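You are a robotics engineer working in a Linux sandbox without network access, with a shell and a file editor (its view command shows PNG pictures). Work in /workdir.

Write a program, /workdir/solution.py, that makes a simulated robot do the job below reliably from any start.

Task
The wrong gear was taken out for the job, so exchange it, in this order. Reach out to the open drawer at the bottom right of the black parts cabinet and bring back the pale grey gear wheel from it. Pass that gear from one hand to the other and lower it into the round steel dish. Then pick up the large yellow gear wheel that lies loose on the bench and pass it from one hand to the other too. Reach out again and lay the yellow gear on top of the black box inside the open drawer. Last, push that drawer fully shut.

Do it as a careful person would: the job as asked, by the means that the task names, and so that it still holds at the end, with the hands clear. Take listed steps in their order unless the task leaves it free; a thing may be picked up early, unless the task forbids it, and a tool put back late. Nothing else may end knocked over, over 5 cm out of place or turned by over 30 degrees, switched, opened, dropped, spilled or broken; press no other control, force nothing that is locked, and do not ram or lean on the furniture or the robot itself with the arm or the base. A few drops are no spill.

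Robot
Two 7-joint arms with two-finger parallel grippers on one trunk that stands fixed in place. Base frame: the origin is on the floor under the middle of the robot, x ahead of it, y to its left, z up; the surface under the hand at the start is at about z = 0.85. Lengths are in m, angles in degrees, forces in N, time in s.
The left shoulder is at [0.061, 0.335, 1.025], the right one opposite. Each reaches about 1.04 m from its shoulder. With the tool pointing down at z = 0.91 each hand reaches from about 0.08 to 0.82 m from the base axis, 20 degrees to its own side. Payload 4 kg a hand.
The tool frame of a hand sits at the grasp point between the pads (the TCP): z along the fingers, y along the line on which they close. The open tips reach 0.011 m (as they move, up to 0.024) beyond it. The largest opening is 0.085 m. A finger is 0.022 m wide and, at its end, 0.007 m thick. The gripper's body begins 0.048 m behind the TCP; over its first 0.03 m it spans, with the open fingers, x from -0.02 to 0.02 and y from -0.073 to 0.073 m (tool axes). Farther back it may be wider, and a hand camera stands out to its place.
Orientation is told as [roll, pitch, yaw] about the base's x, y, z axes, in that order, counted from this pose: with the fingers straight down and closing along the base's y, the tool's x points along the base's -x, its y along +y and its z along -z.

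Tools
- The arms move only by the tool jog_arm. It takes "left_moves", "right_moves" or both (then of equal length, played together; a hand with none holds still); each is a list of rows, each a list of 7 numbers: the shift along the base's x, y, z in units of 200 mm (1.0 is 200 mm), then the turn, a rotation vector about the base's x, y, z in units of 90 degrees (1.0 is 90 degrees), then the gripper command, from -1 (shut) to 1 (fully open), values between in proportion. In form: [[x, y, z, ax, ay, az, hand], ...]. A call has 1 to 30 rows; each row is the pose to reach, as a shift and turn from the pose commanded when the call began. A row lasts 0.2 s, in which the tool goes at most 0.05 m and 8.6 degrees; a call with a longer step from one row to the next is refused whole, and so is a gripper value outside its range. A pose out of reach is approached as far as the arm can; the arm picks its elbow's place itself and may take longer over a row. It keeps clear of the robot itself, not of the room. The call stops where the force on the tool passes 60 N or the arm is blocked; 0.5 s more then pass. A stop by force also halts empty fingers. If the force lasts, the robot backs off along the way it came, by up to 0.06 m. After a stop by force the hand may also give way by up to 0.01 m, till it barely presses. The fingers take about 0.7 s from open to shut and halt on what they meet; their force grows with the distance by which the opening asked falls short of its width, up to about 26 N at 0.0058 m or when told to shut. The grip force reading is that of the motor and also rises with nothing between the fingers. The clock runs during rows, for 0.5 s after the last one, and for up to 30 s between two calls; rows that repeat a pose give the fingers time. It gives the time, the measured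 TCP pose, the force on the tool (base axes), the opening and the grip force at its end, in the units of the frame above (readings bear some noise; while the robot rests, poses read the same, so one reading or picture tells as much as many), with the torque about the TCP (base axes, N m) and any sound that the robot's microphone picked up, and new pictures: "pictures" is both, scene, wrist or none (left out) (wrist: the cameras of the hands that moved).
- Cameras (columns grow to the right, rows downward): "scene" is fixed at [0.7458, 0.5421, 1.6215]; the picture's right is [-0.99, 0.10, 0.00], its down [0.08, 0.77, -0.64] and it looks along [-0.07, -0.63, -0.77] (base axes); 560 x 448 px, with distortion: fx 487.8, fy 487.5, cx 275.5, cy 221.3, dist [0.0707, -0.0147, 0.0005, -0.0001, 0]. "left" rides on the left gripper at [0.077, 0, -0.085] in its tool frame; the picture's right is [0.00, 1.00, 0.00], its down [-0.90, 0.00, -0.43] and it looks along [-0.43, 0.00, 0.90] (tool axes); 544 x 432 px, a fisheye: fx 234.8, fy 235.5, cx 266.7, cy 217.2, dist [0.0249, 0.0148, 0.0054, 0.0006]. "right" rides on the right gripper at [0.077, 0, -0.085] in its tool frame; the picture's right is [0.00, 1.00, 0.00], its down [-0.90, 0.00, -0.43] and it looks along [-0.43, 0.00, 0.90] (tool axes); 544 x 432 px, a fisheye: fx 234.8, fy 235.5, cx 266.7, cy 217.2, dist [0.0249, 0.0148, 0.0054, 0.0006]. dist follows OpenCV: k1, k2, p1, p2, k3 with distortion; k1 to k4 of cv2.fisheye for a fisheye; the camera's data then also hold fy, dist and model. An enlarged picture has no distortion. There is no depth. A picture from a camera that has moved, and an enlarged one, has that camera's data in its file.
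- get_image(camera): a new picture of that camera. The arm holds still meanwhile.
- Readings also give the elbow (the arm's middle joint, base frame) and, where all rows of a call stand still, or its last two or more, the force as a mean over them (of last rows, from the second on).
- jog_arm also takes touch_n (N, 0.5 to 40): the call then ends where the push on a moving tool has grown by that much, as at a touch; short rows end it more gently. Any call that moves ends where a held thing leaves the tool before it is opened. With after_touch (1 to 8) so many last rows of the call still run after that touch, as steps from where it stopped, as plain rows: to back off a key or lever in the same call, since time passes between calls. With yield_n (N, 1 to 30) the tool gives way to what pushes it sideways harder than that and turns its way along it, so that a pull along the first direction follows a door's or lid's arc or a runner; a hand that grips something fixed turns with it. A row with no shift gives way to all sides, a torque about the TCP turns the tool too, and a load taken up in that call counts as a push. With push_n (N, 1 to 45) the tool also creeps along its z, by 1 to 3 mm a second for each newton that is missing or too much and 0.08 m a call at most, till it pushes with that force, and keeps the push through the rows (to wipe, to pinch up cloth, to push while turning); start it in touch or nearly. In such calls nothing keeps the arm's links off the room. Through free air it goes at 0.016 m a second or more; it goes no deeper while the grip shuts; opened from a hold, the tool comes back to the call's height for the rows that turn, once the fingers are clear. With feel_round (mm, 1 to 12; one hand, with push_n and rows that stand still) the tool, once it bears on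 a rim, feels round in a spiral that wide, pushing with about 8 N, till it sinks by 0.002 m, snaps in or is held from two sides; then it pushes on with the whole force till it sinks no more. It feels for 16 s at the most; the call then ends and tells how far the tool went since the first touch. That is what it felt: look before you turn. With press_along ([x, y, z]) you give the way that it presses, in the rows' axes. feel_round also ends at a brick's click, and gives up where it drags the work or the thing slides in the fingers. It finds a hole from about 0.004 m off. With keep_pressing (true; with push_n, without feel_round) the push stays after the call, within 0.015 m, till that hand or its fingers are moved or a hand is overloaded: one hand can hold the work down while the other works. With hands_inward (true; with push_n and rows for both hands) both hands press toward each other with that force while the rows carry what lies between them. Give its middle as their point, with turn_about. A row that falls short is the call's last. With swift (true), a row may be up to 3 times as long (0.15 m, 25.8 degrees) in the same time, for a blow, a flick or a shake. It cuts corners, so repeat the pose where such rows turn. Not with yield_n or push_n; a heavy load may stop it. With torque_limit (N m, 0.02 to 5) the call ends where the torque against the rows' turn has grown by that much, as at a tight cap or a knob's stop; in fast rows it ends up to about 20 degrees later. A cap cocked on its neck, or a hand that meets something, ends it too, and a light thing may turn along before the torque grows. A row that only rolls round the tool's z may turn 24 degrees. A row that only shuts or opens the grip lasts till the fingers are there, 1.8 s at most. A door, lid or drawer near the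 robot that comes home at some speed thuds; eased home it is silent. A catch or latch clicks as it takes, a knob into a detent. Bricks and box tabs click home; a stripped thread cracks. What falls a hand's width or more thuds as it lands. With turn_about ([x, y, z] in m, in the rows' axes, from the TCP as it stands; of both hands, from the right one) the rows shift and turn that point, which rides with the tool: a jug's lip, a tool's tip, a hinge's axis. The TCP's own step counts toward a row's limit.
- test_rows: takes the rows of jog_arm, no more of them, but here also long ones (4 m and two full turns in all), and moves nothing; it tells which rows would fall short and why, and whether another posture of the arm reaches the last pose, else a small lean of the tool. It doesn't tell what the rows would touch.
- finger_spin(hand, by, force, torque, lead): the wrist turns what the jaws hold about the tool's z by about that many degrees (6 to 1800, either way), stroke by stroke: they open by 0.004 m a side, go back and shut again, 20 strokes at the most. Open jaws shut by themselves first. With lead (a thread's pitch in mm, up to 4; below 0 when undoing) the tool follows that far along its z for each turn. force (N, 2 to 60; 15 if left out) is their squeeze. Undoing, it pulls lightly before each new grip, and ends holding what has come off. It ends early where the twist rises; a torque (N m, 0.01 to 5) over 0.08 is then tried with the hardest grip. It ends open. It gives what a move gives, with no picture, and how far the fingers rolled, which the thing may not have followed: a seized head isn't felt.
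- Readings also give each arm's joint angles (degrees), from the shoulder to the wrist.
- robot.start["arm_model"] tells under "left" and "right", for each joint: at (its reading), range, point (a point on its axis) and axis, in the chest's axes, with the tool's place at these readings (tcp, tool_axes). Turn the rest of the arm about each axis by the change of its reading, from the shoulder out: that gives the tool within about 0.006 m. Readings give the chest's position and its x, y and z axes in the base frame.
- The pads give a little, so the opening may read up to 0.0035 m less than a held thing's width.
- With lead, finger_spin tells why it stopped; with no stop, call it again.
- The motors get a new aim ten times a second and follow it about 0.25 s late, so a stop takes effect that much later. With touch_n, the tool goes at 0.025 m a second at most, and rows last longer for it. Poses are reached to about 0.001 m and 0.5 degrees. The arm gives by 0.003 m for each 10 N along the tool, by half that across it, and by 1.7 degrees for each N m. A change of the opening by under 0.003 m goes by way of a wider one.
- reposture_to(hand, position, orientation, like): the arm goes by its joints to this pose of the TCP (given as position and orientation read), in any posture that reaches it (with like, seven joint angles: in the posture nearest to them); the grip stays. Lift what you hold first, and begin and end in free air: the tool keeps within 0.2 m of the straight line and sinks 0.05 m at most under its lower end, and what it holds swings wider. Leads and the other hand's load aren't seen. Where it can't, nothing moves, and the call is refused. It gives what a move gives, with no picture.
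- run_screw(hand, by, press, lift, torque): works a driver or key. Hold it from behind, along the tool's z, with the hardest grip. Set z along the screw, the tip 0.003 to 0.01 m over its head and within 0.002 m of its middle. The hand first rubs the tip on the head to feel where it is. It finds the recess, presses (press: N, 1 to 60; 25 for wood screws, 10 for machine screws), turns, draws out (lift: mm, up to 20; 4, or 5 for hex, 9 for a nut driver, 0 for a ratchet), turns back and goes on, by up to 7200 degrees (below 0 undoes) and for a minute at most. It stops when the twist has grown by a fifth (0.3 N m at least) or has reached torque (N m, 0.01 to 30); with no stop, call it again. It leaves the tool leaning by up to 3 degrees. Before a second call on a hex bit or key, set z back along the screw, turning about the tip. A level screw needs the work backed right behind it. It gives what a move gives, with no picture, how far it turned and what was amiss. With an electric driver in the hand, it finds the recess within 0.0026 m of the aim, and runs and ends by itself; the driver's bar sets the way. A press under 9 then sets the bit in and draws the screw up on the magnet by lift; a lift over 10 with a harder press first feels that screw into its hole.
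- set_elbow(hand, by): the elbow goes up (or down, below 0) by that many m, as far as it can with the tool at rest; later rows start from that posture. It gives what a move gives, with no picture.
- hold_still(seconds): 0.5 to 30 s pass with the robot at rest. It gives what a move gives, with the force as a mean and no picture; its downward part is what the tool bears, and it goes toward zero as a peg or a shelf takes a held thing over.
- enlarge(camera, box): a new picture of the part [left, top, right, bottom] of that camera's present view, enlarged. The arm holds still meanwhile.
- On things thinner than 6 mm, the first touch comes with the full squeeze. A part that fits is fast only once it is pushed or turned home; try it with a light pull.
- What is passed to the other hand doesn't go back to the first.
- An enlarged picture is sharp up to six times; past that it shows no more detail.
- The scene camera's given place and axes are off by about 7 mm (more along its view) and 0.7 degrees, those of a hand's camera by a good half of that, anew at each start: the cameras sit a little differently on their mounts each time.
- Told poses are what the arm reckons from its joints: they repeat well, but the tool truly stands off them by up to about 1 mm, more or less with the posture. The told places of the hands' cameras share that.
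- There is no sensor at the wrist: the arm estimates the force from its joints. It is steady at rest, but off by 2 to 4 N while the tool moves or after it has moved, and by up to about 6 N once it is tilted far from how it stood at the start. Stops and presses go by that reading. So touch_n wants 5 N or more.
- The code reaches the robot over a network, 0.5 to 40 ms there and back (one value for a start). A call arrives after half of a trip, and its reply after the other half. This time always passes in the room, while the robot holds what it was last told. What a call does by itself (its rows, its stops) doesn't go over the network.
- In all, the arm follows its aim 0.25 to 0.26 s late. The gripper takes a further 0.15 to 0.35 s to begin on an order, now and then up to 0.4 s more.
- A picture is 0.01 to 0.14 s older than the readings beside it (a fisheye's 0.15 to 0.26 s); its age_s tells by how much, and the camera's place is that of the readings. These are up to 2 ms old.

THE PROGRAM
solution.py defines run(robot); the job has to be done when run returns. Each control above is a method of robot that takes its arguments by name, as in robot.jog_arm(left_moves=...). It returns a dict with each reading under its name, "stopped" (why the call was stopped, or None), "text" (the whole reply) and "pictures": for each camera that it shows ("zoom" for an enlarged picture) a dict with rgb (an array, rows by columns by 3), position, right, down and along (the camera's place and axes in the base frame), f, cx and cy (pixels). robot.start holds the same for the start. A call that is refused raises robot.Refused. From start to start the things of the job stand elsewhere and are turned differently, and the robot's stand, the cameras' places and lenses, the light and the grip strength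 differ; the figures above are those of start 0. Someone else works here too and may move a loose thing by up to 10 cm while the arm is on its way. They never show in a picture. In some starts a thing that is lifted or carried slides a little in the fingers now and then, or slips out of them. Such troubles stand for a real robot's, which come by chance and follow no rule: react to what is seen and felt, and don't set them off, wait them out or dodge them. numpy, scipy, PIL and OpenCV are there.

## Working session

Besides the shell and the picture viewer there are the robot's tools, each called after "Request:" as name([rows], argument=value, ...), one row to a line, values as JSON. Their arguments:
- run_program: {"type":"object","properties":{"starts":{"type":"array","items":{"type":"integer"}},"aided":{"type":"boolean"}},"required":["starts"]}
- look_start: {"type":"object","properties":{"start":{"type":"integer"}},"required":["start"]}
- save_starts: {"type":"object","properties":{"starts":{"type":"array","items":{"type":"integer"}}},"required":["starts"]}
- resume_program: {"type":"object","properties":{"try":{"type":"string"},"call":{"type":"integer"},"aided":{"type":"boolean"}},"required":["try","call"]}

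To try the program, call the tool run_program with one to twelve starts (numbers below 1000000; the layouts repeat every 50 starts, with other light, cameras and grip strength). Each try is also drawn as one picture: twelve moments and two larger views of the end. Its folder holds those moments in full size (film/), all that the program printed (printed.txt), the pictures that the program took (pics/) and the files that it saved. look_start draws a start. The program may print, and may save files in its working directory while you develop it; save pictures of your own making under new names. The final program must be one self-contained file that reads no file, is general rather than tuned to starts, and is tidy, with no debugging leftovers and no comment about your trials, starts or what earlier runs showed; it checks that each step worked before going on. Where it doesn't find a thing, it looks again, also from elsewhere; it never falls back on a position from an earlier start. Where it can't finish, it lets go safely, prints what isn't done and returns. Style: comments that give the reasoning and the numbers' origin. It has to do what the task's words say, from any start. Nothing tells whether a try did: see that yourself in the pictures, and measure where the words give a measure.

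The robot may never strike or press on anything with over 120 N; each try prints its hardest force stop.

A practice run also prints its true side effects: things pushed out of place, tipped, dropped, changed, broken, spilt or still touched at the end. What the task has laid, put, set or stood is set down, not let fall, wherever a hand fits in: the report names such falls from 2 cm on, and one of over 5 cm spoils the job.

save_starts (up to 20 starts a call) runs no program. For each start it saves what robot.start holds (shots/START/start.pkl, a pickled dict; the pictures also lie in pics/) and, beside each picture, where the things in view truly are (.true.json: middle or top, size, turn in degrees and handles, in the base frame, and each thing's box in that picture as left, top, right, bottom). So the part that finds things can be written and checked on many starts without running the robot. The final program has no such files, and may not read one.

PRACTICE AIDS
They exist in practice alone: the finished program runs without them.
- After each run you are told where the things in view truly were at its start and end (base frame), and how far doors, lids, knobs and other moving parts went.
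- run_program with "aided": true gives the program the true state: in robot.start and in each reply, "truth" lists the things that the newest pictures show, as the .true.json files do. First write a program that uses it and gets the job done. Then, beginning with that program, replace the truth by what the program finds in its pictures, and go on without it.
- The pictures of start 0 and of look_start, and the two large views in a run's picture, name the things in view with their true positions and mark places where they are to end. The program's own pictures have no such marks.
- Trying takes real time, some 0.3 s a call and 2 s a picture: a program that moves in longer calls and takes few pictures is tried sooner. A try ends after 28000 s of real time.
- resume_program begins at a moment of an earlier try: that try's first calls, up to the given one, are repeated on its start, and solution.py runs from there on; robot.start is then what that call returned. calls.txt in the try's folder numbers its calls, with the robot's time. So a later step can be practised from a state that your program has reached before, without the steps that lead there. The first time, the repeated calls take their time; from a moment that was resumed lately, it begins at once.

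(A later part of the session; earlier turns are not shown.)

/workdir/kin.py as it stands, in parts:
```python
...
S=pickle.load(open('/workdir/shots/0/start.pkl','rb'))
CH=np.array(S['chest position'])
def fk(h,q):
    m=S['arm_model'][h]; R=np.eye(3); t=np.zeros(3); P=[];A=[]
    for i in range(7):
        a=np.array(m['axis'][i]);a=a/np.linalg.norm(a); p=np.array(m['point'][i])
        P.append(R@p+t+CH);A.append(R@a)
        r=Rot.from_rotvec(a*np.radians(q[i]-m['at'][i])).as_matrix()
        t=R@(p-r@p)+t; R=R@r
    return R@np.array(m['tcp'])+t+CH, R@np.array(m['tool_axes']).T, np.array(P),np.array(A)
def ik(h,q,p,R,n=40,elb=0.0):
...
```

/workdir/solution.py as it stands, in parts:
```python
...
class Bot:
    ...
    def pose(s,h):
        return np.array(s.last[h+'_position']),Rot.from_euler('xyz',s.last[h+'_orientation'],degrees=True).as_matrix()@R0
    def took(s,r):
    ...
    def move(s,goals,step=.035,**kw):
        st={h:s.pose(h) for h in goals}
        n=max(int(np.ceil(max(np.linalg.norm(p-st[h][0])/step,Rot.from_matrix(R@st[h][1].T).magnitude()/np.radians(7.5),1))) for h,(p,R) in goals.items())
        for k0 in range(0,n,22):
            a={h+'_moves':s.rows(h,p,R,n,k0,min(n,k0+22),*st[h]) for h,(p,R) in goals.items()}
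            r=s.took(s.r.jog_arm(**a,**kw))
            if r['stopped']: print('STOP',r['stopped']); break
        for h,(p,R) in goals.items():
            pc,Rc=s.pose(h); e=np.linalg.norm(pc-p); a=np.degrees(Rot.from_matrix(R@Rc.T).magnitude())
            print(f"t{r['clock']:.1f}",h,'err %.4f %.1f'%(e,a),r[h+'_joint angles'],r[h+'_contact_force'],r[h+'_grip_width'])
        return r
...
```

View /workdir/a.png

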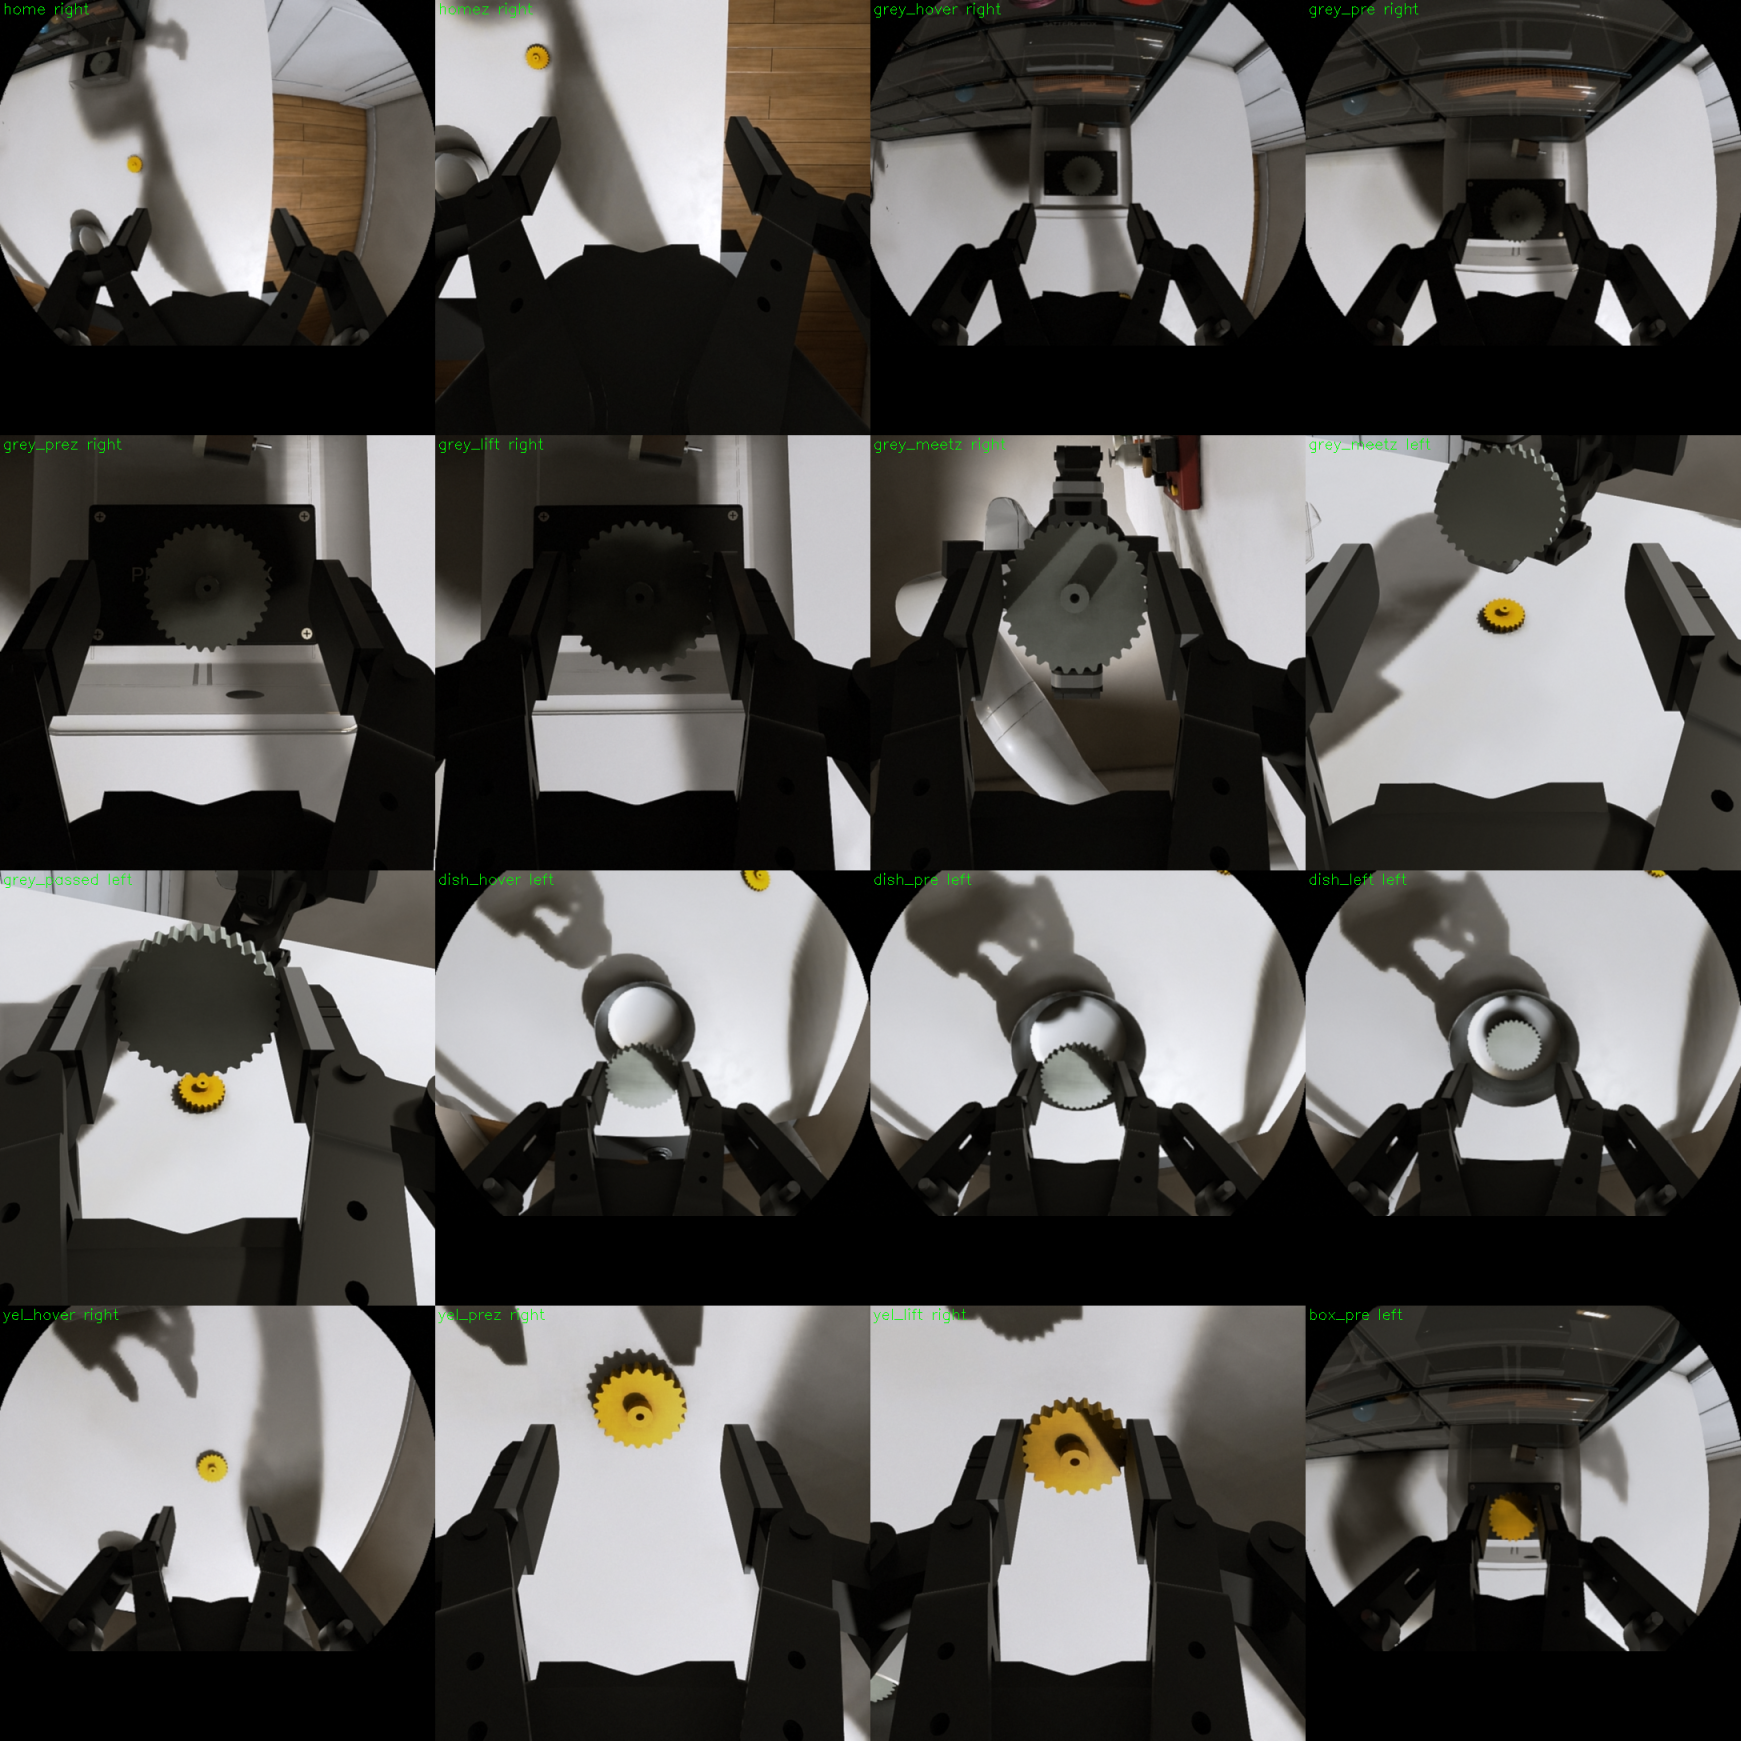

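```bash
cd /workdir; cat > dev/p1_base.py <<'E'
"""Exchange two gear wheels between a cabinet drawer, a steel dish and the bench.

Lengths are in m, angles in degrees; poses are 4x4 matrices in the base frame.

Both gears are gripped by the rim. A gear passed between hands that face each
other arrives upside down. That does no harm in the dish, where the hand has to
come straight down, so the grey gear is passed that way. The yellow gear is to
lie hub up as it did before, so the second hand takes it from the side, in the
gear's own plane, and lays it down edge first.
"""
import itertools
from collections import namedtuple

import cv2
import numpy as np
from scipy import ndimage, signal
from scipy.spatial.transform import Rotation

# ---------------------------------------------------------------- the things
# Sizes are measured from enlarged pictures and by touch. No place is assumed.

BENCH = 0.85                    # height of the bench top, from the robot's description
Gear = namedtuple("Gear", "name diameter disc teeth")   # disc: thickness without the hub
GREY = Gear("grey gear", 0.048, 0.007, 32)
YELLOW = Gear("yellow gear", 0.034, 0.006, 24)
HUB_HEIGHT, HUB_RADIUS, BORE_RADIUS = 0.004, 0.0045, 0.0015     # the hub is on one side only
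DISH_RIM, DISH_RIM_RADIUS = BENCH + 0.035, 0.051
DISH_FLOOR, DISH_FLOOR_RADIUS = BENCH + 0.004, 0.042
BOX_TOP, BOX_DEPTH, BOX_WIDTH = BENCH + 0.048, 0.056, 0.092
# The drawer's frame sits in the middle of the box's top, with x into the cabinet.
DRAWER_FRONT, DRAWER_TRAVEL = -0.043, 0.115
DRAWER_SOLIDS = [               # (low corner, high corner) in that frame
    ((-0.056, -0.066, -0.03), (-0.040, 0.066, 0.021)),      # front wall with its lip
    ((-0.043, -0.075, -0.03), (0.075, -0.061, 0.021)),      # side walls
    ((-0.043, 0.061, -0.03), (0.075, 0.075, 0.021)),
    ((0.060, -0.080, -0.05), (0.250, 0.450, 0.400)),        # cabinet, with the other drawers' lips
]

# ----------------------------------------------------------------- the robot

SIDE = {"left": 1, "right": -1}
FULL_OPEN = 0.085
PAD_HALF = 0.011                # half the width of a finger
WRIST_BACK = 0.3095             # wrist centre behind the TCP, from the arm model
EASY_REACH, FULL_REACH = 0.715, 0.733   # shoulder to wrist; a straight arm spans 0.735
UP = np.array([0.0, 0.0, 1.0])
TOOL_DOWN = np.diag([-1.0, 1.0, -1.0])  # tool axes at a told orientation of zero


class Trouble(Exception):
    """A step can't be done."""


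# ------------------------------------------------------------------ geometry

def unit(vector):
    return vector / np.linalg.norm(vector, axis=-1, keepdims=True)


def turn(axis, degrees):
    return Rotation.from_rotvec(np.radians(degrees) * np.asarray(axis, float)).as_matrix()


def turn_between(first, second):
    """Rotation vector (radians, base axes) from one pose's axes to another's."""
    return Rotation.from_matrix(second[:3, :3] @ first[:3, :3].T).as_rotvec()


def frame(place=(0, 0, 0), axes=np.eye(3)):
    pose = np.eye(4)
    pose[:3, :3], pose[:3, 3] = axes, place
    return pose


def shifted(pose, by):
    return frame(pose[:3, 3] + by, pose[:3, :3])


def into(pose, points):
    """Points given in a frame, expressed in the frame's parent."""
    return np.asarray(points, float) @ pose[:3, :3].T + pose[:3, 3]


def apart(first, second):
    """Distance between two places, seen from above."""
    return float(np.linalg.norm(np.asarray(first)[:2] - np.asarray(second)[:2]))


def tool_axes(heading, lean):
    """Fingers pointing down and `lean` degrees towards `heading`, pads upright.

    The camera is then on the upper side, where it looks down on the work and
    stays clear of the bench.
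    """
    return turn(UP, heading) @ turn([0, 1, 0], -lean) @ np.diag([1.0, -1.0, -1.0])


def tip_reach(opening):
    """How far the fingertips stand beyond the TCP.

    The fingers swing on 57.5 mm links, which gives the stated 0.011 when open
    and 0.024 when shut.
    """
    return np.sqrt(0.0575 ** 2 - (opening / 2 - 0.0055) ** 2) - 0.033


def hand_points(opening):
    """Points over the outer edges of a hand (tool frame), for clearance checks."""
    tip, inner = tip_reach(opening), opening / 2
    edges = []
    for x, y in itertools.product((-1, 1), repeat=2):
        edges += [(np.multiply(a, (x, y, 1)), np.multiply(b, (x, y, 1))) for a, b in (
            ((PAD_HALF, inner, tip), (PAD_HALF, inner, tip - 0.038)),               # pad
            ((PAD_HALF, inner + 0.008, tip), (PAD_HALF, inner + 0.008, tip - 0.033)),
            ((0.0135, inner + 0.008, tip - 0.033), (0.0135, inner + 0.031, tip - 0.047)),
            ((0.0135, inner + 0.031, tip - 0.047), (0.0135, 0.070, -0.075)),        # outer links
            ((0.0195, inner + 0.014, tip - 0.039), (0.0195, 0.020, -0.078)),        # inner link
            ((0.0195, inner + 0.002, tip - 0.039), (0.0195, 0.007, -0.078)),
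            ((0.046, 0.0, -0.078), (0.046, 0.0, -WRIST_BACK)),                      # wrist
            ((0.033, 0.033, -0.078), (0.033, 0.033, -WRIST_BACK)),
            ((0.0, 0.046, -0.078), (0.0, 0.046, -WRIST_BACK)))]
    for y in (-0.02, 0.02):
        edges += [((-0.055, y, -0.075), (-0.055, y, -0.115)),                       # block
                  ((0.090, y, -0.072), (0.103, y, -0.100)),                         # camera
                  ((0.090, y, -0.072), (0.046, y, -0.090)),
                  ((0.085, 2 * y, -0.135), (0.085, 2 * y, -0.165))]                 # wrist's housing
    return np.vstack([np.linspace(a, b, 9) for a, b in edges])


# -------------------------------------------------------------------- motion

class Arm:
    """One arm: its kinematics, its readings and its moves."""

    def __init__(self, robot, name, readings):
        self.robot, self.name, self.readings = robot, name, readings
        self.side = SIDE[name]
        model = robot.start["arm_model"][name]
        self.chest = frame(readings["chest position"], np.array(readings["chest axes"]).T)
        self.zero, self.limits = np.array(model["at"]), np.array(model["range"])
        self.axes, self.pivots = unit(np.array(model["axis"])), np.array(model["point"])
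        self.tcp = frame(model["tcp"], Rotation.from_matrix(np.array(model["tool_axes"]).T).as_matrix())
        self.shoulder = into(self.chest, self.pivots[1])
        self.aim = self.pose            # the commanded pose, from which rows count
        self.opening = FULL_OPEN        # the commanded opening
        self.lens_shift = np.zeros(3)   # true minus told place of its camera, tool axes
        self.holding = None             # the Gear in its fingers

    @property
    def pose(self):
        told = Rotation.from_euler("xyz", self.readings[self.name + "_orientation"], degrees=True)
        return frame(self.readings[self.name + "_position"], told.as_matrix() @ TOOL_DOWN)

    @property
    def width(self):
        return self.readings[self.name + "_grip_width"]

    @property
    def joints(self):
        return np.array(self.readings[self.name + "_joint angles"])

    def stretch(self, pose):
        """Distance from the shoulder to the wrist for this tool pose."""
        return np.linalg.norm(pose[:3, 3] - WRIST_BACK * pose[:3, 2] - self.shoulder)

    def forward(self, joints):
        """Tool pose, and every joint's point and axis."""
        chain, points, axes = self.chest, [], []
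        turns = Rotation.from_rotvec(self.axes * np.radians(joints - self.zero)[:, None]).as_matrix()
        for axis, pivot, turned in zip(self.axes, self.pivots, turns):
            points.append(into(chain, pivot))
            axes.append(chain[:3, :3] @ axis)
            chain = chain @ frame(pivot - turned @ pivot, turned)
        return chain @ self.tcp, np.array(points), np.array(axes)

    def posture(self, pose):
        """Joint angles for a pose, or None if there are none.

        Always the same family: elbow up and 30 degrees outwards, shoulder and
        wrist bent forwards. Left to itself the arm drifts towards its joint
        limits over a series of large turns.
        """
        if self.stretch(pose) > FULL_REACH:
            return None
        line = unit(pose[:3, 3] - WRIST_BACK * pose[:3, 2] - self.shoulder)
        across = turn(line, -30 * self.side) @ unit(np.cross(UP, line))
        joints = np.array([-20.0, 30, -30, 80, 0, 70, 0])
        for _ in range(80):
            now, points, axes = self.forward(joints)
            # 0.3 m per radian weighs turns against shifts.
            error = np.r_[pose[:3, 3] - now[:3, 3], 0.3 * turn_between(now, pose),
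                          (self.shoulder - points[3]) @ across]
            if np.linalg.norm(error[:6]) < 5e-4 and abs(error[6]) < 0.02:
                break
            swing = np.cross(axes, points[3] - points) @ across * (np.arange(7) < 3)
            slopes = np.vstack([np.cross(axes, now[:3, 3] - points).T, 0.3 * axes.T, swing])
            step = np.degrees(np.linalg.solve(slopes.T @ slopes + 1e-5 * np.eye(7), slopes.T @ error))
            joints += step * min(1.0, 20 / np.abs(step).max())
            joints[3] = np.clip(joints[3], *self.limits[3])
            for bend in (1, 5):         # a joint bent backwards has a twin that is bent forwards
                if joints[bend] < 0:
                    joints[bend - 1:bend + 2] += 180, -2 * joints[bend], 180
            joints = (joints + 180) % 360 - 180
        else:
            return None
        return joints if self.slack(joints) > 0 else None

    def slack(self, joints):
        """Degrees left to the nearest joint limit."""
        return min((joints - self.limits[:, 0]).min(), (self.limits[:, 1] - joints).min())

    def note(self, reply):
        """Keep the readings of a reply; says whether the call ran to its end."""
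        self.readings.update(reply)
        if reply["stopped"]:
            self.aim = self.pose
        return not reply["stopped"]

    def jog(self, goal, step=0.035, **options):
        """Go straight to a pose in rows of `step`; says whether it got through unstopped."""
        begin, turned = self.aim, turn_between(self.aim, goal)
        way = goal[:3, 3] - begin[:3, 3]
        count = int(max(np.linalg.norm(way) / step, np.degrees(np.linalg.norm(turned)) / 7)) + 1
        for done in range(0, count, 25):
            shares = np.arange(1, min(25, count - done) + 1) / count
            rows = [[*(way * share / 0.2), *(turned * share / (np.pi / 2)), 2 * self.opening / FULL_OPEN - 1]
                    for share in shares]
            self.aim = frame(self.aim[:3, 3] + way * shares[-1],
                             Rotation.from_rotvec(turned * shares[-1]).as_matrix() @ self.aim[:3, :3])
            if not self.note(self.robot.jog_arm(**{self.name + "_moves": np.array(rows).tolist()}, **options)):
                return False
        return True

    def go(self, goal, step=0.035):
        """A straight move through free air, checked for having arrived."""
        for _ in range(2):              # a gear that leaves the fingers ends a call, so try twice
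            self.jog(goal, step)
            if np.linalg.norm(self.pose[:3, 3] - goal[:3, 3]) < 0.006:
                return
            self.aim = self.pose
        raise Trouble(f"the {self.name} hand didn't get to {goal[:3, 3].round(3)}")

    def settle(self, goal):
        """Take out the millimetre that joint friction leaves after a move."""
        miss = goal[:3, 3] - self.pose[:3, 3]
        if np.linalg.norm(miss) > 0.0007:
            self.jog(shifted(self.aim, miss))

    def grip(self, opening):
        self.opening = float(np.clip(opening, 0, FULL_OPEN))
        self.jog(self.aim)

    def travel(self, goal, depth=0):
        """A long move by the joints, which ends in the posture of `posture`.

        Joint moves bow away from the straight line; one that would bow by over
        3 cm is split at its middle.
        """
        joints = self.posture(goal)
        if joints is None:
            raise Trouble(f"the {self.name} hand can't reach {goal[:3, 3].round(3)}")
        middle = self.forward((self.joints + joints) / 2)[0]
        straight = frame((self.pose[:3, 3] + goal[:3, 3]) / 2, middle[:3, :3])
        bow = np.linalg.norm(middle[:3, 3] - straight[:3, 3])
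        if bow > 0.03 and depth < 3 and self.posture(straight) is not None:
            self.travel(straight, depth + 1)
            self.travel(goal, depth + 1)
            return
        told = Rotation.from_matrix(goal[:3, :3] @ TOOL_DOWN).as_euler("xyz", degrees=True)
        try:
            reply = self.robot.reposture_to(hand=self.name, position=goal[:3, 3].tolist(),
                                            orientation=told.tolist(), like=joints.tolist())
        except self.robot.Refused:
            self.go(goal)
            return
        self.aim = goal
        if not self.note(reply):
            self.go(goal)
E
cat > dev/p3_exp.py <<'E'

import pickle
def up_in_tool(lean): return tool_axes(0,lean).T@UP
def tip_grip(gear,lean,beyond=0.0):
    t=np.radians(lean); h=gear.disc/2+beyond
    off=(min(h/max(np.tan(t),1e-6),2*PAD_HALF*np.cos(t))-h*np.tan(t))/2
    A=tool_axes(0,lean).T
    return frame(np.array([-PAD_HALF,0,tip_reach(gear.diameter)])+A@[off,0,h],A)
def side_grip(gear,lean=90):
    return frame([0,0,tip_reach(gear.diameter)-0.009],tool_axes(0,lean).T)
inv=np.linalg.inv
def clearance(points,drawer,dish):
    gaps=[1.]
    if drawer is not None:
        local=into(inv(drawer),points)
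        for lo,hi in DRAWER_SOLIDS:
            d=np.maximum(np.array(lo)-local,local-hi)
            gaps.append((np.linalg.norm(np.maximum(d,0),axis=1)+np.minimum(d.max(1),0)).min())
    if dish is not None:
        r=np.linalg.norm(points[:,:2]-dish[:2],axis=1)
        gaps.append(np.hypot(r-DISH_RIM_RADIUS,np.maximum(points[:,2]-DISH_RIM,0)).min())
    return min(gaps)
def meeting(giver,taker,held,take,flip,spot):
    best=None
    for sg,roll in itertools.product((1,-1),range(-90,91,15)):
        F=frame(axes=turn(UP,90*sg)@(np.diag([1.,-1,-1]) if flip else np.eye(3)))
        A,B=inv(held),F@inv(take)
        d=unit(A[:3,2]-B[:3,2])*-giver.side
        f=A[:3,2]+B[:3,2]+.05*(A[:3,0]+B[:3,0]); f=unit(f-d*(f@d))
        W=frame(axes=turn([0,1,0],roll)@np.array([f,d,np.cross(f,d)]))
        pts=np.vstack([into(W@T,hand_points(.06)) for T in (A,B)])
        G=shifted(W,[spot[0],spot[1],BENCH+.08-pts[:,2].min()])
        qs=[giver.posture(G@A),taker.posture(G@B)]
        if any(q is None for q in qs): continue
        sl=min(giver.slack(qs[0]),taker.slack(qs[1]))
        cost=(G[2,3]-BENCH)*300+3*max(0,25-sl)+sum(abs(q[6]) for q in qs)*.1+sum(max(0,25-q[5]) for q in qs)
        if best is None or cost<best[0]: best=(cost,G,F,sg,roll,qs)
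    print('meeting',round(best[0],1),best[1][:3,3].round(3),best[3:5],[q.round() for q in best[5]])
    return best[1:3]
def run(robot):
    rd=dict(robot.start); arms={n:Arm(robot,n,rd) for n in SIDE}; log=[]
    def other(a): return arms['left' if a.name=='right' else 'right']
    def shot(cam,tag,zoom=None):
        r=robot.get_image(camera=cam) if zoom is None else robot.enlarge(camera=cam,box=zoom)
        pic=list(r['pictures'].values())[0]
        log.append(dict(tag=tag,cam=cam,pic=pic,truth=r.get('truth'),poses={h:arms[h].pose for h in SIDE},w={h:arms[h].width for h in SIDE}))
        return r.get('truth',[])
    def get(T,n,D=None):
        c=[t for t in T if n in t['name'] and (D is None or abs(max(t['size'])-D)<.004)]
        return c[0] if c else None
    def inhand(a,gear,tag):
        t=get(shot(a.name,tag,[170,190,370,390]),'gear wheel',gear.diameter)
        print(f"t{rd['clock']:.0f}",tag,a.name,'w',a.width,'in tool',t and ((into(inv(a.pose),t['centre'])*1000).round(1),t['tilt']),a.joints.round())
        return t
    T=robot.start['truth']
    dish=np.array(get(T,'dish')['centre']); box=np.array(get(T,'project')['centre']); drawer=frame([*box[:2],BOX_TOP])
    spots={GREY:np.r_[get(T,'gear wheel',.048)['centre'][:2],BOX_TOP+.0035],YELLOW:np.r_[get(T,'gear wheel',.034)['centre'][:2],BENCH+.003]}
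    def park(a): a.travel(frame([.38,.45*a.side,1.13],tool_axes(0,10)))
    def stance(a,spot,gear,leans,heads,grip,tiltw=1):
        best=None; pts=hand_points(gear.diameter+.012)
        for th,ps in itertools.product(leans,heads):
            R=tool_axes(ps,th); H=grip(th); P=frame(spot-R@H[:3,3],R)
            st=max(a.stretch(P),a.stretch(shifted(P,UP*.04))); cl=clearance(into(P,pts),drawer,dish)
            c=tiltw*th+.2*abs(ps)+3000*max(0,st-EASY_REACH)+5000*max(0,.007-cl)+1000*(st>FULL_REACH)
            if best is None or c<best[0]: best=(c,P,th,ps,round(st,3),round(cl,4))
        return best
    def above(P,back,up): return shifted(P,-P[:3,2]*[1,1,0]*back+UP*up)
    def pick(a,gear,s):
        P=s[1]; D=gear.diameter; a.grip(D+.02)
        a.travel(above(P,.1,.1)); shot(a.name,'hover'); shot(a.name,'hoverz',[170,110,370,310])
        a.go(above(P,0,.03)); shot(a.name,'prez',[170,170,370,370])
        a.opening=D+.012; a.go(above(P,0,.003),.012); a.settle(above(P,0,.003))
        ok=a.jog(shifted(a.aim,-UP*.008),.002,touch_n=8); d=a.pose[:3,3]-P[:3,3]
        adv=(tip_reach(D)-tip_reach(D+.012))*-P[2,2]
        print('touch',ok,(d*1000).round(1),'surface',round((d[2]+adv)*1000,1))
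        a.jog(shifted(P,UP*(d[2]+adv+.0003))); a.grip(0); print('closed',((a.pose[:3,3]-P[:3,3])*1000).round(1))
        inhand(a,gear,'shut'); a.go(above(P,0,.035),.015); inhand(a,gear,'lift'); a.go(above(P,.14,.09)); return tip_grip(gear,s[2])
    def handover(a,gear,held,take,flip):
        b=other(a); D=gear.diameter
        G,F=meeting(a,b,held,take,flip,[min(box[0]-.22,.6),.04]); A=G@inv(held); B=G@F@inv(take)
        way=-(G@F)[:3,2] if flip else B[:3,2]
        b.grip(D+.022); a.travel(A); t=inhand(a,gear,'meet'); b.travel(shifted(B,-way*.08))
        t=inhand(a,gear,'meet2'); G=a.pose@held
        if t: 
            nt=np.array(t['centre'])-G[:3,2]*.002; print('gear off',((nt-G[:3,3])*1000).round(1))
            if np.linalg.norm(nt-G[:3,3])>.002: G[:3,3]=nt
        B=G@F@inv(take); b.go(shifted(B,-way*.03)); shot(b.name,'meetb',[170,170,370,370])
        ok=b.jog(B,.006); b.settle(B); print('in',ok,((b.pose[:3,3]-B[:3,3])*1000).round(1),rd['left_contact_force'],rd['right_contact_force'])
        b.grip(0); print('both',a.width,b.width,rd['left_contact_force'],rd['right_contact_force']); shot('scene','both')
        a.grip(D+.016); a.go(shifted(a.aim,G[:3,2]*.06),.015); inhand(b,gear,'passed'); park(a); return b
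    def place(a,gear,s):
        P=s[1]; a.travel(above(P,.1,.1)); shot(a.name,'phover'); inhand(a,gear,'carry')
        a.go(above(P,0,.045)); shot(a.name,'ppre'); a.go(above(P,0,.005),.012)
        ok=a.jog(shifted(a.aim,-UP*.011),.002,touch_n=8); print('touch',ok,((a.pose[:3,3]-P[:3,3])*1000).round(1)); inhand(a,gear,'down')
        a.jog(a.pose); a.grip(gear.diameter+.008); inhand(a,gear,'let go'); a.go(above(P,0,.05),.012); T=shot(a.name,'left'); print(get(T,'gear wheel',gear.diameter)); shot(a.name,'leftz',[170,150,370,350]); a.go(above(P,.12,.1))
    try:
        for a in arms.values(): a.go(shifted(a.aim,[0,.3*a.side-a.aim[1,3],0]))
        for a in arms.values():
            a.travel(frame([.5,.2*a.side,1.1],tool_axes(0,25))); shot(a.name,'survey'); shot(a.name,'fingers',[140,190,400,380]); park(a)
        o=[]
        for a in arms.values():
            s1=stance(a,spots[GREY],GREY,range(28,56),range(-15,16,5),lambda th:tip_grip(GREY,th))
            s2=stance(other(a),np.r_[dish[:2],DISH_FLOOR+.0075],GREY,range(0,40,2),range(-50,51,10),lambda th:tip_grip(GREY,th,.002))
            o.append((s1[0]+s2[0]+a.side*5,a,s1,s2)); print(a.name,round(o[-1][0]),s1[2:],s2[2:])
        _,a,s1,s2=min(o,key=lambda x:x[0])
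        held=pick(a,GREY,s1); b=handover(a,GREY,held,tip_grip(GREY,s2[2],.002),True); place(b,GREY,s2)
        o=[]; spots[YELLOW][:2]=get(shot('scene','again'),'gear wheel',.034)['centre'][:2]
        for a in arms.values():
            s1=stance(a,spots[YELLOW],YELLOW,range(0,50,2),range(-50,51,10),lambda th:tip_grip(YELLOW,th))
            s2=stance(other(a),into(drawer,[.008,0,.014]),YELLOW,range(40,58),range(-15,16,5),lambda th:side_grip(YELLOW),-1)
            o.append((s1[0]+s2[0]+a.side*5,a,s1,s2)); print(a.name,round(o[-1][0]),s1[2:],s2[2:])
        _,a,s1,s2=min(o,key=lambda x:x[0])
        if a is not b: park(b)
        held=pick(a,YELLOW,s1); b=handover(a,YELLOW,held,side_grip(YELLOW),False); place(b,YELLOW,s2)
        a=arms['left' if box[1]>0 else 'right']
        if a is not b: park(b)
        R=tool_axes(0,58); a.grip(0); tp=R@[0.011,0,tip_reach(0)]
        at=lambda x,z=0: frame(into(drawer,[DRAWER_FRONT+x,0,z])-tp,R)
        print('stretch',a.stretch(at(.115)))
        a.travel(at(-.06,.06)); shot(a.name,'push_hover'); a.go(at(-.03),.02); a.jog(at(.10),.008,touch_n=15); print(rd[a.name+'_contact_force'],(a.pose-at(0))[:3,3].round(4))
        ok=a.jog(at(.13),.002,touch_n=12); print('shut',ok,(a.pose-at(0))[:3,3].round(4),rd['text'][-200:] if 'sound' in rd['text'] else '')
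        a.go(at(.0,.05)); shot(a.name,'pushed'); park(a); shot('scene','end')
    finally:
        pickle.dump(log,open('log.pkl','wb'))
E
cat dev/p1_base.py dev/p3_exp.py > solution.py
cat > t2.py <<'E'
import pickle,time,numpy as np
from solution import *
class R: start=pickle.load(open('shots/0/start.pkl','rb'))
rd=dict(R.start); arms={n:Arm(R,n,rd) for n in SIDE}
for a in arms.values():
    for P in [frame([.38,.45*a.side,1.13],tool_axes(0,10)),frame([.5,.2*a.side,1.1],tool_axes(0,25)),frame([.917,.02*a.side,.92],tool_axes(0,45)),frame([.27,.3*a.side,.87],tool_axes(0,0)),frame([.35,0,.87],tool_axes(0,0)),frame([.97,0.02*a.side,.9],tool_axes(0,58))]:
        t=time.time(); q=a.posture(P); print(a.name,None if q is None else (q.round(),a.forward(q)[1][3].round(2)),round(time.time()-t,3))
L,Rr=arms['left'],arms['right']
for g,t in((Rr,L),(L,Rr)):
  for x in (.55,.6):
    for al,be in((30,0),(45,0),(45,30)): meeting(g,t,tip_grip(GREY,al),tip_grip(GREY,be,.002),True,[x,.04])
    for al in (0,25,45): meeting(g,t,tip_grip(YELLOW,al),side_grip(YELLOW),False,[x,.04])
E
time python3 t2.py
```

```text
left (array([-105.,   20., -105.,   93.,   19.,   82.,   -0.]), array([0.01, 0.46, 1.42])) 0.002
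left (array([-41.,  21., -86.,  96.,  42.,  67., -53.]), array([0.16, 0.44, 1.42])) 0.001
left (array([ 21.,  72., -28.,  24.,  56.,  50., -44.]), array([0.44, 0.19, 1.16])) 0.001
left (array([-56.,  25., -81., 140.,  38.,  43., -55.]), array([0.15, 0.48, 1.41])) 0.001
left (array([ 18.,  39., -48., 102.,  34.,  55., -80.]), array([0.31, 0.26, 1.36])) 0.001
left (array([ 21.,  78., -28.,  24.,  76.,  37., -60.]), array([0.45, 0.19, 1.11])) 0.002
right (array([-105.,   20., -105.,   93.,   19.,   82.,   -0.]), array([ 0.01, -0.46,  1.42])) 0.001
right (array([-41.,  21., -86.,  96.,  42.,  67., -53.]), array([ 0.16, -0.44,  1.42])) 0.001
right (array([ 21.,  72., -29.,  24.,  56.,  50., -44.]), array([ 0.44, -0.19,  1.15])) 0.001
right (array([-55.,  25., -81., 140.,  38.,  43., -55.]), array([ 0.15, -0.48,  1.41])) 0.001
right (array([ 18.,  39., -48., 102.,  35.,  55., -80.]), array([ 0.31, -0.26,  1.36])) 0.001
right (array([ 21.,  78., -28.,  24.,  76.,  37., -59.]), array([ 0.45, -0.19,  1.11])) 0.002
meeting 55.2 [0.55  0.04  1.002] (-1, 45) [array([-19.,  51., -39., 108., -91.,  47.,  28.]), array([-29.,  50., -39., 110., -80.,  51., -68.])]
meeting 50.5 [0.55  0.04  0.989] (1, 90) [array([-16.,  50., -39.,  93., -55.,  48., -61.]), array([-25.,  49., -40.,  93., -50.,  55.,  28.])]
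meeting 45.8 [0.55  0.04  0.969] (-1, 75) [array([-17.,  47., -41., 101., -66.,  36.,   5.]), array([-28.,  46., -42., 104., -59.,  42., -97.])]
meeting 41.6 [0.55  0.04  0.956] (-1, 90) [array([ -8.,  44., -42.,  85., -20.,  45.,  -9.]), array([-18.,  43., -43.,  89., -21.,  49.,  89.])]
meeting 39.0 [0.55  0.04  0.956] (-1, 90) [array([ -8.,  45., -41.,  83., -20.,  47.,  -9.]), array([-18.,  44., -43.,  88., -21.,  50.,  63.])]
meeting 37.4 [0.55  0.04  0.955] (-1, 75) [array([-11.,  41., -46.,  95., -21.,  29.,   2.]), array([-22.,  40., -47., 100., -26.,  32.,  57.])]
meeting 54.5 [0.6   0.04  1.001] (1, 45) [array([-17.,  54., -37.,  96., -79.,  47.,   3.]), array([-26.,  53., -38.,  97., -71.,  52.,  89.])]
meeting 50.6 [0.6   0.04  0.989] (1, 90) [array([-13.,  54., -37.,  82., -50.,  53., -68.]), array([-21.,  53., -37.,  82., -47.,  59.,  22.])]
meeting 46.4 [0.6   0.04  0.969] (-1, 75) [array([-14.,  51., -39.,  91., -58.,  40.,  -4.]), array([ -24.,   50.,  -39.,   94.,  -54.,   45., -105.])]
meeting 41.6 [0.6   0.04  0.956] (-1, 90) [array([ -5.,  49., -39.,  73., -19.,  51., -10.]), array([-14.,  48., -40.,  77., -20.,  55.,  87.])]
meeting 38.9 [0.6   0.04  0.956] (-1, 90) [array([ -5.,  50., -38.,  71., -19.,  54., -10.]), array([-14.,  48., -39.,  76., -20.,  56.,  61.])]
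meeting 37.1 [0.6   0.04  0.955] (-1, 75) [array([ -8.,  45., -42.,  84., -19.,  35.,   1.]), array([-18.,  43., -43.,  90., -23.,  38.,  55.])]
meeting 54.0 [0.55  0.04  1.002] (1, 45) [array([-29.,  51., -39., 109., -79.,  52.,  22.]), array([-18.,  50., -39., 109., -93.,  46., -62.])]
meeting 50.1 [0.55 0.04 0.99] (1, 45) [array([-30.,  48., -41., 114., -87.,  43.,  26.]), array([ -18.,   47.,  -42.,  114., -104.,   39.,  -55.])]
meeting 45.4 [0.55  0.04  0.969] (1, 75) [array([-27.,  47., -41., 102., -58.,  43.,   4.]), array([-17.,  47., -42., 103., -68.,  35., -95.])]
meeting 40.2 [0.55  0.04  0.956] (1, 90) [array([-19.,  43., -43.,  88., -21.,  49.,  -1.]), array([ -8.,  45., -42.,  85., -20.,  44.,  81.])]
meeting 37.6 [0.55  0.04  0.956] (1, 90) [array([-18.,  44., -43.,  86., -21.,  51.,  -2.]), array([ -8.,  45., -42.,  84., -20.,  45.,  56.])]
meeting 36.5 [0.55  0.04  0.959] (1, 90) [array([-18.,  44., -42.,  85., -21.,  52.,  -3.]), array([ -7.,  45., -42.,  84., -20.,  46.,  35.])]
meeting 54.1 [0.6   0.04  1.002] (1, 45) [array([-26.,  54., -37.,  99., -75.,  53.,  14.]), array([-16.,  53., -38.,  99., -85.,  47., -71.])]
meeting 50.3 [0.6  0.04 0.99] (1, 45) [array([-27.,  50., -39., 104., -81.,  44.,  17.]), array([-16.,  50., -40., 104., -94.,  38., -67.])]
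meeting 46.3 [0.6   0.04  0.969] (1, 75) [array([-24.,  51., -39.,  92., -52.,  46.,  -3.]), array([ -14.,   50.,  -39.,   93.,  -59.,   39., -104.])]
meeting 40.2 [0.6   0.04  0.956] (1, 90) [array([-15.,  47., -40.,  77., -20.,  55.,  -3.]), array([ -5.,  49., -39.,  74., -19.,  51.,  80.])]
meeting 37.6 [0.6   0.04  0.956] (1, 90) [array([-14.,  49., -39.,  74., -19.,  58.,  -4.]), array([ -5.,  50., -38.,  73., -19.,  52.,  55.])]
meeting 36.6 [0.6   0.04  0.959] (1, 90) [array([-14.,  49., -39.,  73., -19.,  59.,  -5.]), array([ -4.,  50., -38.,  72., -19.,  53.,  34.])]
real	0m3.953s
user	0m3.835s
sys	0m0.151s
```

Request:
run_program(starts=[0,17], aided=true)

```text
start 0: the program ran to its end; ended at 197 s after 136 calls; force stops 0; side effects: none; picture: runs/008_start0/film.png
truly, at the start (base frame, m): large gear wheel middle [0.923, 0.019, 0.903], turned -90.0 degrees; parts dish middle [0.76, 0.13, 0.867], turned -121.0 degrees; large gear wheel middle [0.81, -0.076, 0.855], turned -84.0 degrees; project box middle [0.927, 0.021, 0.886], turned -90.0 degrees; bottom-row far-right drawer middle [0.953, 0.021, 0.889], slid to 0.115 (shut 0.0, open 0.118)
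truly, at the end (base frame, m): large gear wheel middle [0.76, 0.129, 0.859], turned 15.0 degrees; parts dish middle [0.76, 0.13, 0.867], turned -121.0 degrees; large gear wheel middle [1.05, 0.02, 0.903], turned -4.0 degrees; project box middle [1.046, 0.02, 0.886], turned -89.0 degrees; bottom-row far-right drawer middle [1.074, 0.021, 0.889], slid to -0.0 (shut 0.0, open 0.118)
truly, parts that move: bottom-row far-right drawer slides from 0 (shut) to 118 (open) mm: 115 at the start, -0 to 116.3 on the way, -0 at the end; sweep button slides from 0 (shut) to 3 (open) mm: -0 at the start, -0 to -0 on the way, -0 at the end; servo tester switch turns from -12 (shut) to 12 (open) degrees: -12 at the start, -12 to -12 on the way, -12 at the end; servo angle dial turns from -90 (shut) to 90 (open) degrees: -0 at the start, -0 to -0 on the way, -0 at the end; servo horn turns from -92 (shut) to 92 (open) degrees: -0 at the start, -0 to -0 on the way, -0 at the end; fourth-lowest-row far-right drawer slides from 0 (shut) to 118 (open) mm: 0 at the start, 0 to 0 on the way, 0 at the end; fifth-lowest-row far-right drawer slides from 0 (shut) to 118 (open) mm: 4 at the start, 4 to 4 on the way, 4 at the end; third-lowest-row far-right drawer slides from 0 (shut) to 118 (open) mm: 0 at the start, 0 to 0 on the way, -0 at the end
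  37.   3.]
t75 meet2 right w 0.0476 in tool (array([-9. , -0.3, 17. ]), 104) [-16.  50. -38.  98. -77.  37.   3.]
gear off [-1.1  0.2  1.6]
in True [ 0.5 -0.1 -0.1] [1.0, 0.5, -2.8] [-1.3, -0.4, -0.8]
both 0.0473 0.0476 [-2.0, 2.9, 0.1] [2.7, -1.1, -1.3]
t83 passed left w 0.0476 in tool (array([ 0.3, -0.3, 19.1]), 104) [-27.  51. -42. 100. -66.  41. -95.]
t96 carry left w 0.0476 in tool (array([-0.4,  0.5, 18.7]), 180) [ 15.  59. -14.  24.  14.  90. -20.]
touch True [ 0.5 -0.1 -1.3]
t100 down left w 0.0476 in tool (array([-0.6, -0.2, 18.6]), 180) [ 14.  62. -13.  35.  14.  75. -22.]
t102 let go left w 0.0563 in tool (array([-0.6,  0.8, 18.6]), 180) [ 14.  63. -13.  35.  14.  75. -22.]
{'name': 'large gear wheel', 'centre': [0.76, 0.129, 0.859], 'size': [0.048, 0.048, 0.011], 'yaw': 15.0, 'tilt': 180, 'foot_top_z': [0.854, 0.865]}
left 0 (32, -10, np.float64(0.714), np.float64(0.04)) (55, 0, np.float64(0.715), np.float64(0.0038))
right -30 (20, 10, np.float64(0.711), np.float64(0.0498)) (50, 0, np.float64(0.714), np.float64(0.0064))
touch True [ 0.   0.2 -2.5] surface -1.0
closed [ 0.2  0.3 -0.2]
t126 shut right w 0.0339 in tool (array([-6.1,  0.3, 19.6]), 0) [ 13.  66. -29.  34.  34.  65. -21.]
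t128 lift right w 0.0339 in tool (array([-6. ,  0.8, 19.5]), 0) [ 14.  65. -30.  30.  33.  70. -19.]
meeting 39.4 [0.6   0.04  0.956] (-1, 90) [array([ -5.,  50., -38.,  71., -19.,  53., -10.]), array([-14.,  48., -39.,  77., -20.,  56.,  67.])]
t135 meet right w 0.0339 in tool (array([-6.3,  0.3, 19.4]), 50) [ -5.  50. -38.  71. -19.  53. -10.]
t140 meet2 right w 0.0339 in tool (array([-5.9, -0.2, 19.4]), 50) [ -5.  50. -38.  71. -19.  53. -10.]
gear off [ 0.1 -0.2  0.5]
in True [ 0.7 -0.   1. ] [-0.8, 0.3, -4.6] [-1.0, -0.9, 0.7]
both 0.0339 0.0336 [0.2, 1.6, -1.5] [1.1, -2.1, -1.3]
t148 passed left w 0.0336 in tool (array([ 1.4,  0.1, 14.8]), 49) [-14.  48. -40.  77. -19.  55.  66.]
t163 carry left w 0.0336 in tool (array([ 1.9,  1. , 14.9]), 40) [ 17.  54. -32.  52.  70.  48. -64.]
touch True [ 0.6  0.2 -0.4]
t167 down left w 0.0336 in tool (array([ 1.8,  0.2, 14.5]), 39) [ 19.  71. -32.  33.  71.  44. -56.]
t169 let go left w 0.0423 in tool (array([-10. ,   0.2,  15.5]), 0) [ 19.  71. -32.  33.  71.  44. -56.]
{'name': 'large gear wheel', 'centre': [0.93, 0.021, 0.903], 'size': [0.034, 0.034, 0.01], 'yaw': -5.0, 'tilt': 0, 'foot_top_z': [0.898, 0.908]}
stretch 0.7226369170352656
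[-3.3, 1.0, -1.7] [ 0.0994 -0.0008 -0.0008]
shut False [ 0.1212 -0.0013  0.0011]

start 17: the program crashed; ended at 149 s after 98 calls; force stops 0; side effects: gear yellow was dragged, not carried; picture: runs/008_start17/film.png
truly, at the start (base frame, m): large gear wheel middle [0.923, -0.081, 0.903], turned -90.0 degrees; parts dish middle [0.689, 0.1, 0.867], turned -163.0 degrees; large gear wheel middle [0.781, -0.214, 0.855], turned -58.0 degrees; project box middle [0.927, -0.079, 0.886], turned -90.0 degrees; bottom-row far-right drawer middle [0.953, -0.079, 0.889], slid to 0.115 (shut 0.0, open 0.118); sweep button middle [0.637, 0.458, 0.883], slid to -0.0 (shut 0.0, open 0.003)
truly, at the end (base frame, m): large gear wheel middle [0.69, 0.1, 0.859], turned -169.0 degrees; parts dish middle [0.689, 0.1, 0.867], turned -163.0 degrees; large gear wheel middle [0.833, -0.263, 0.855], turned -49.0 degrees; project box middle [0.927, -0.08, 0.886], turned -90.0 degrees; bottom-row far-right drawer middle [0.954, -0.079, 0.889], slid to 0.1148 (shut 0.0, open 0.118); small motor middle [0.984, -0.093, 0.881], turned -10.0 degrees; narrow perfboard middle [1.03, -0.065, 0.962], turned -90.0 degrees; battery box middle [1.024, -0.071, 1.013], turned -91.0 degrees; second-lowest-row far-right drawer middle [1.068, -0.079, 0.95], slid to 0.0 (shut 0.0, open 0.118); third-lowest-row far-right drawer middle [1.068, -0.079, 1.011], slid to 0.0 (shut 0.0, open 0.118); fourth-lowest-row far-right drawer middle [1.069, -0.109, 1.067], slid to 0.0 (shut 0.0, open 0.118); fourth-lowest-row seventh-from-left drawer middle [1.069, -0.049, 1.067], slid to 0.0 (shut 0.0, open 0.118); second-lowest-row centre-right drawer middle [1.068, 0.04, 0.95],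 slid to 0.0 (shut 0.0, open 0.118); bottom-row centre-right drawer middle [1.068, 0.04, 0.889], slid to 0.0 (shut 0.0, open 0.118); third-lowest-row centre-right drawer middle [1.068, 0.04, 1.011], slid to 0.0 (shut 0.0, open 0.118); fifth-lowest-row far-right drawer middle [1.065, -0.109, 1.112], slid to 0.004 (shut 0.0, open 0.118)
truly, parts that move: bottom-row far-right drawer slides from 0 (shut) to 118 (open) mm: 115 at the start, 114.8 to 115 on the way, 114.8 at the end; sweep button slides from 0 (shut) to 3 (open) mm: -0 at the start, -0 to -0 on the way, -0 at the end; servo tester switch turns from -12 (shut) to 12 (open) degrees: -12 at the start, -12 to -12 on the way, -12 at the end; servo angle dial turns from -90 (shut) to 90 (open) degrees: -0 at the start, -0 to -0 on the way, -0 at the end; servo horn turns from -92 (shut) to 92 (open) degrees: -0 at the start, -0 to -0 on the way, -0 at the end; fourth-lowest-row far-right drawer slides from 0 (shut) to 118 (open) mm: 0 at the start, 0 to 0 on the way, 0 at the end; fifth-lowest-row far-right drawer slides from 0 (shut) to 118 (open) mm: 4 at the start, 4 to 4 on the way, 4 at the end; third-lowest-row far-right drawer slides from 0 (shut) to 118 (open) mm: 0 at the start, 0 to 0 on the way, 0 at the end
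ght w 0.0473 in tool (array([-8.4,  0.3, 22.8]), 107) [-17.  52. -38. 100. -83.  41.   7.]
gear off [ 0.1  5.3 -0.5]
in True [-0.5  0.1 -0.3] [-1.3, 0.5, 0.6] [-1.6, 1.5, 0.8]
both 0.0473 0.0473 [-0.7, 0.4, -0.4] [0.9, 0.9, 0.9]
t84 passed left w 0.0473 in tool (array([ 0.4,  0. , 18.5]), 106) [-29.  52. -43. 101. -70.  43.  91.]
t100 carry left w 0.0473 in tool (array([-0.1, -0.7, 17.9]), 178) [ 15.  60. -29.  23.  25.  99. -26.]
touch False [0.1 0.4 1. ]
t104 down left w 0.0473 in tool (array([ 0.9,  0.4, 18.4]), 178) [ 12.  62. -28.  40.  25.  82. -30.]
t106 let go left w 0.056 in tool (array([ 0.9,  0.2, 19.3]), 180) [ 12.  62. -28.  40.  25.  82. -30.]
{'name': 'large gear wheel', 'centre': [0.69, 0.1, 0.859], 'size': [0.048, 0.048, 0.011], 'yaw': -169.0, 'tilt': 180, 'foot_top_z': [0.854, 0.865]}
left 2 (40, -30, np.float64(0.714), np.float64(0.0759)) (49, 0, np.float64(0.693), np.float64(0.0069))
right -9 (8, 0, np.float64(0.711), np.float64(0.0622)) (56, -15, np.float64(0.714), np.float64(-0.0013))
touch True [ 0.   0.1 -1.9] surface -0.4
closed [0.3 0.  0.3]
t133 shut right w 0.0 in tool (array([51.3, 48.9, 27.2]), 0) [  2.  65. -30.  34.  30.  77. -19.]
t134 lift right w 0.0 in tool (array([46.5, 49. , 61.5]), 0) [  3.  64. -30.  29.  29.  82. -18.]
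meeting 40.5 [0.6   0.04  0.955] (-1, 90) [array([ -5.,  49., -39.,  73., -19.,  52., -10.]), array([-14.,  48., -39.,  77., -20.,  55.,  79.])]
t139 meet right w 0.0 in tool (array([ 237.2,  278.7, -127.3]), 0) [ -5.  49. -38.  73. -19.  52. -10.]
t144 meet2 right w 0.0 in tool (array([ 237.3,  278.9, -127.2]), 0) [ -5.  49. -38.  73. -19.  52. -10.]
gear off [ 232.8 -301.9 -101.6]
Traceback (most recent call last):
  File "solution.py", line 392, in run
    held=pick(a,YELLOW,s1); b=handover(a,YELLOW,held,side_grip(YELLOW),False); place(b,YELLOW,s2)
                              ~~~~~~~~^^^^^^^^^^^^^^^^^^^^^^^^^^^^^^^^^^^^^^^
  File "solution.py", line 365, in handover
    B=G@F@inv(take); b.go(shifted(B,-way*.03)); shot(b.name,'meetb',[170,170,370,370])
                     ~~~~^^^^^^^^^^^^^^^^^^^^^
  File "solution.py", line 241, in go
    raise Trouble(f"the {self.name} hand didn't get to {goal[:3, 3].round(3)}")
<run_path>.Trouble: the left hand didn't get to [ 0.834 -0.23   0.885]
```

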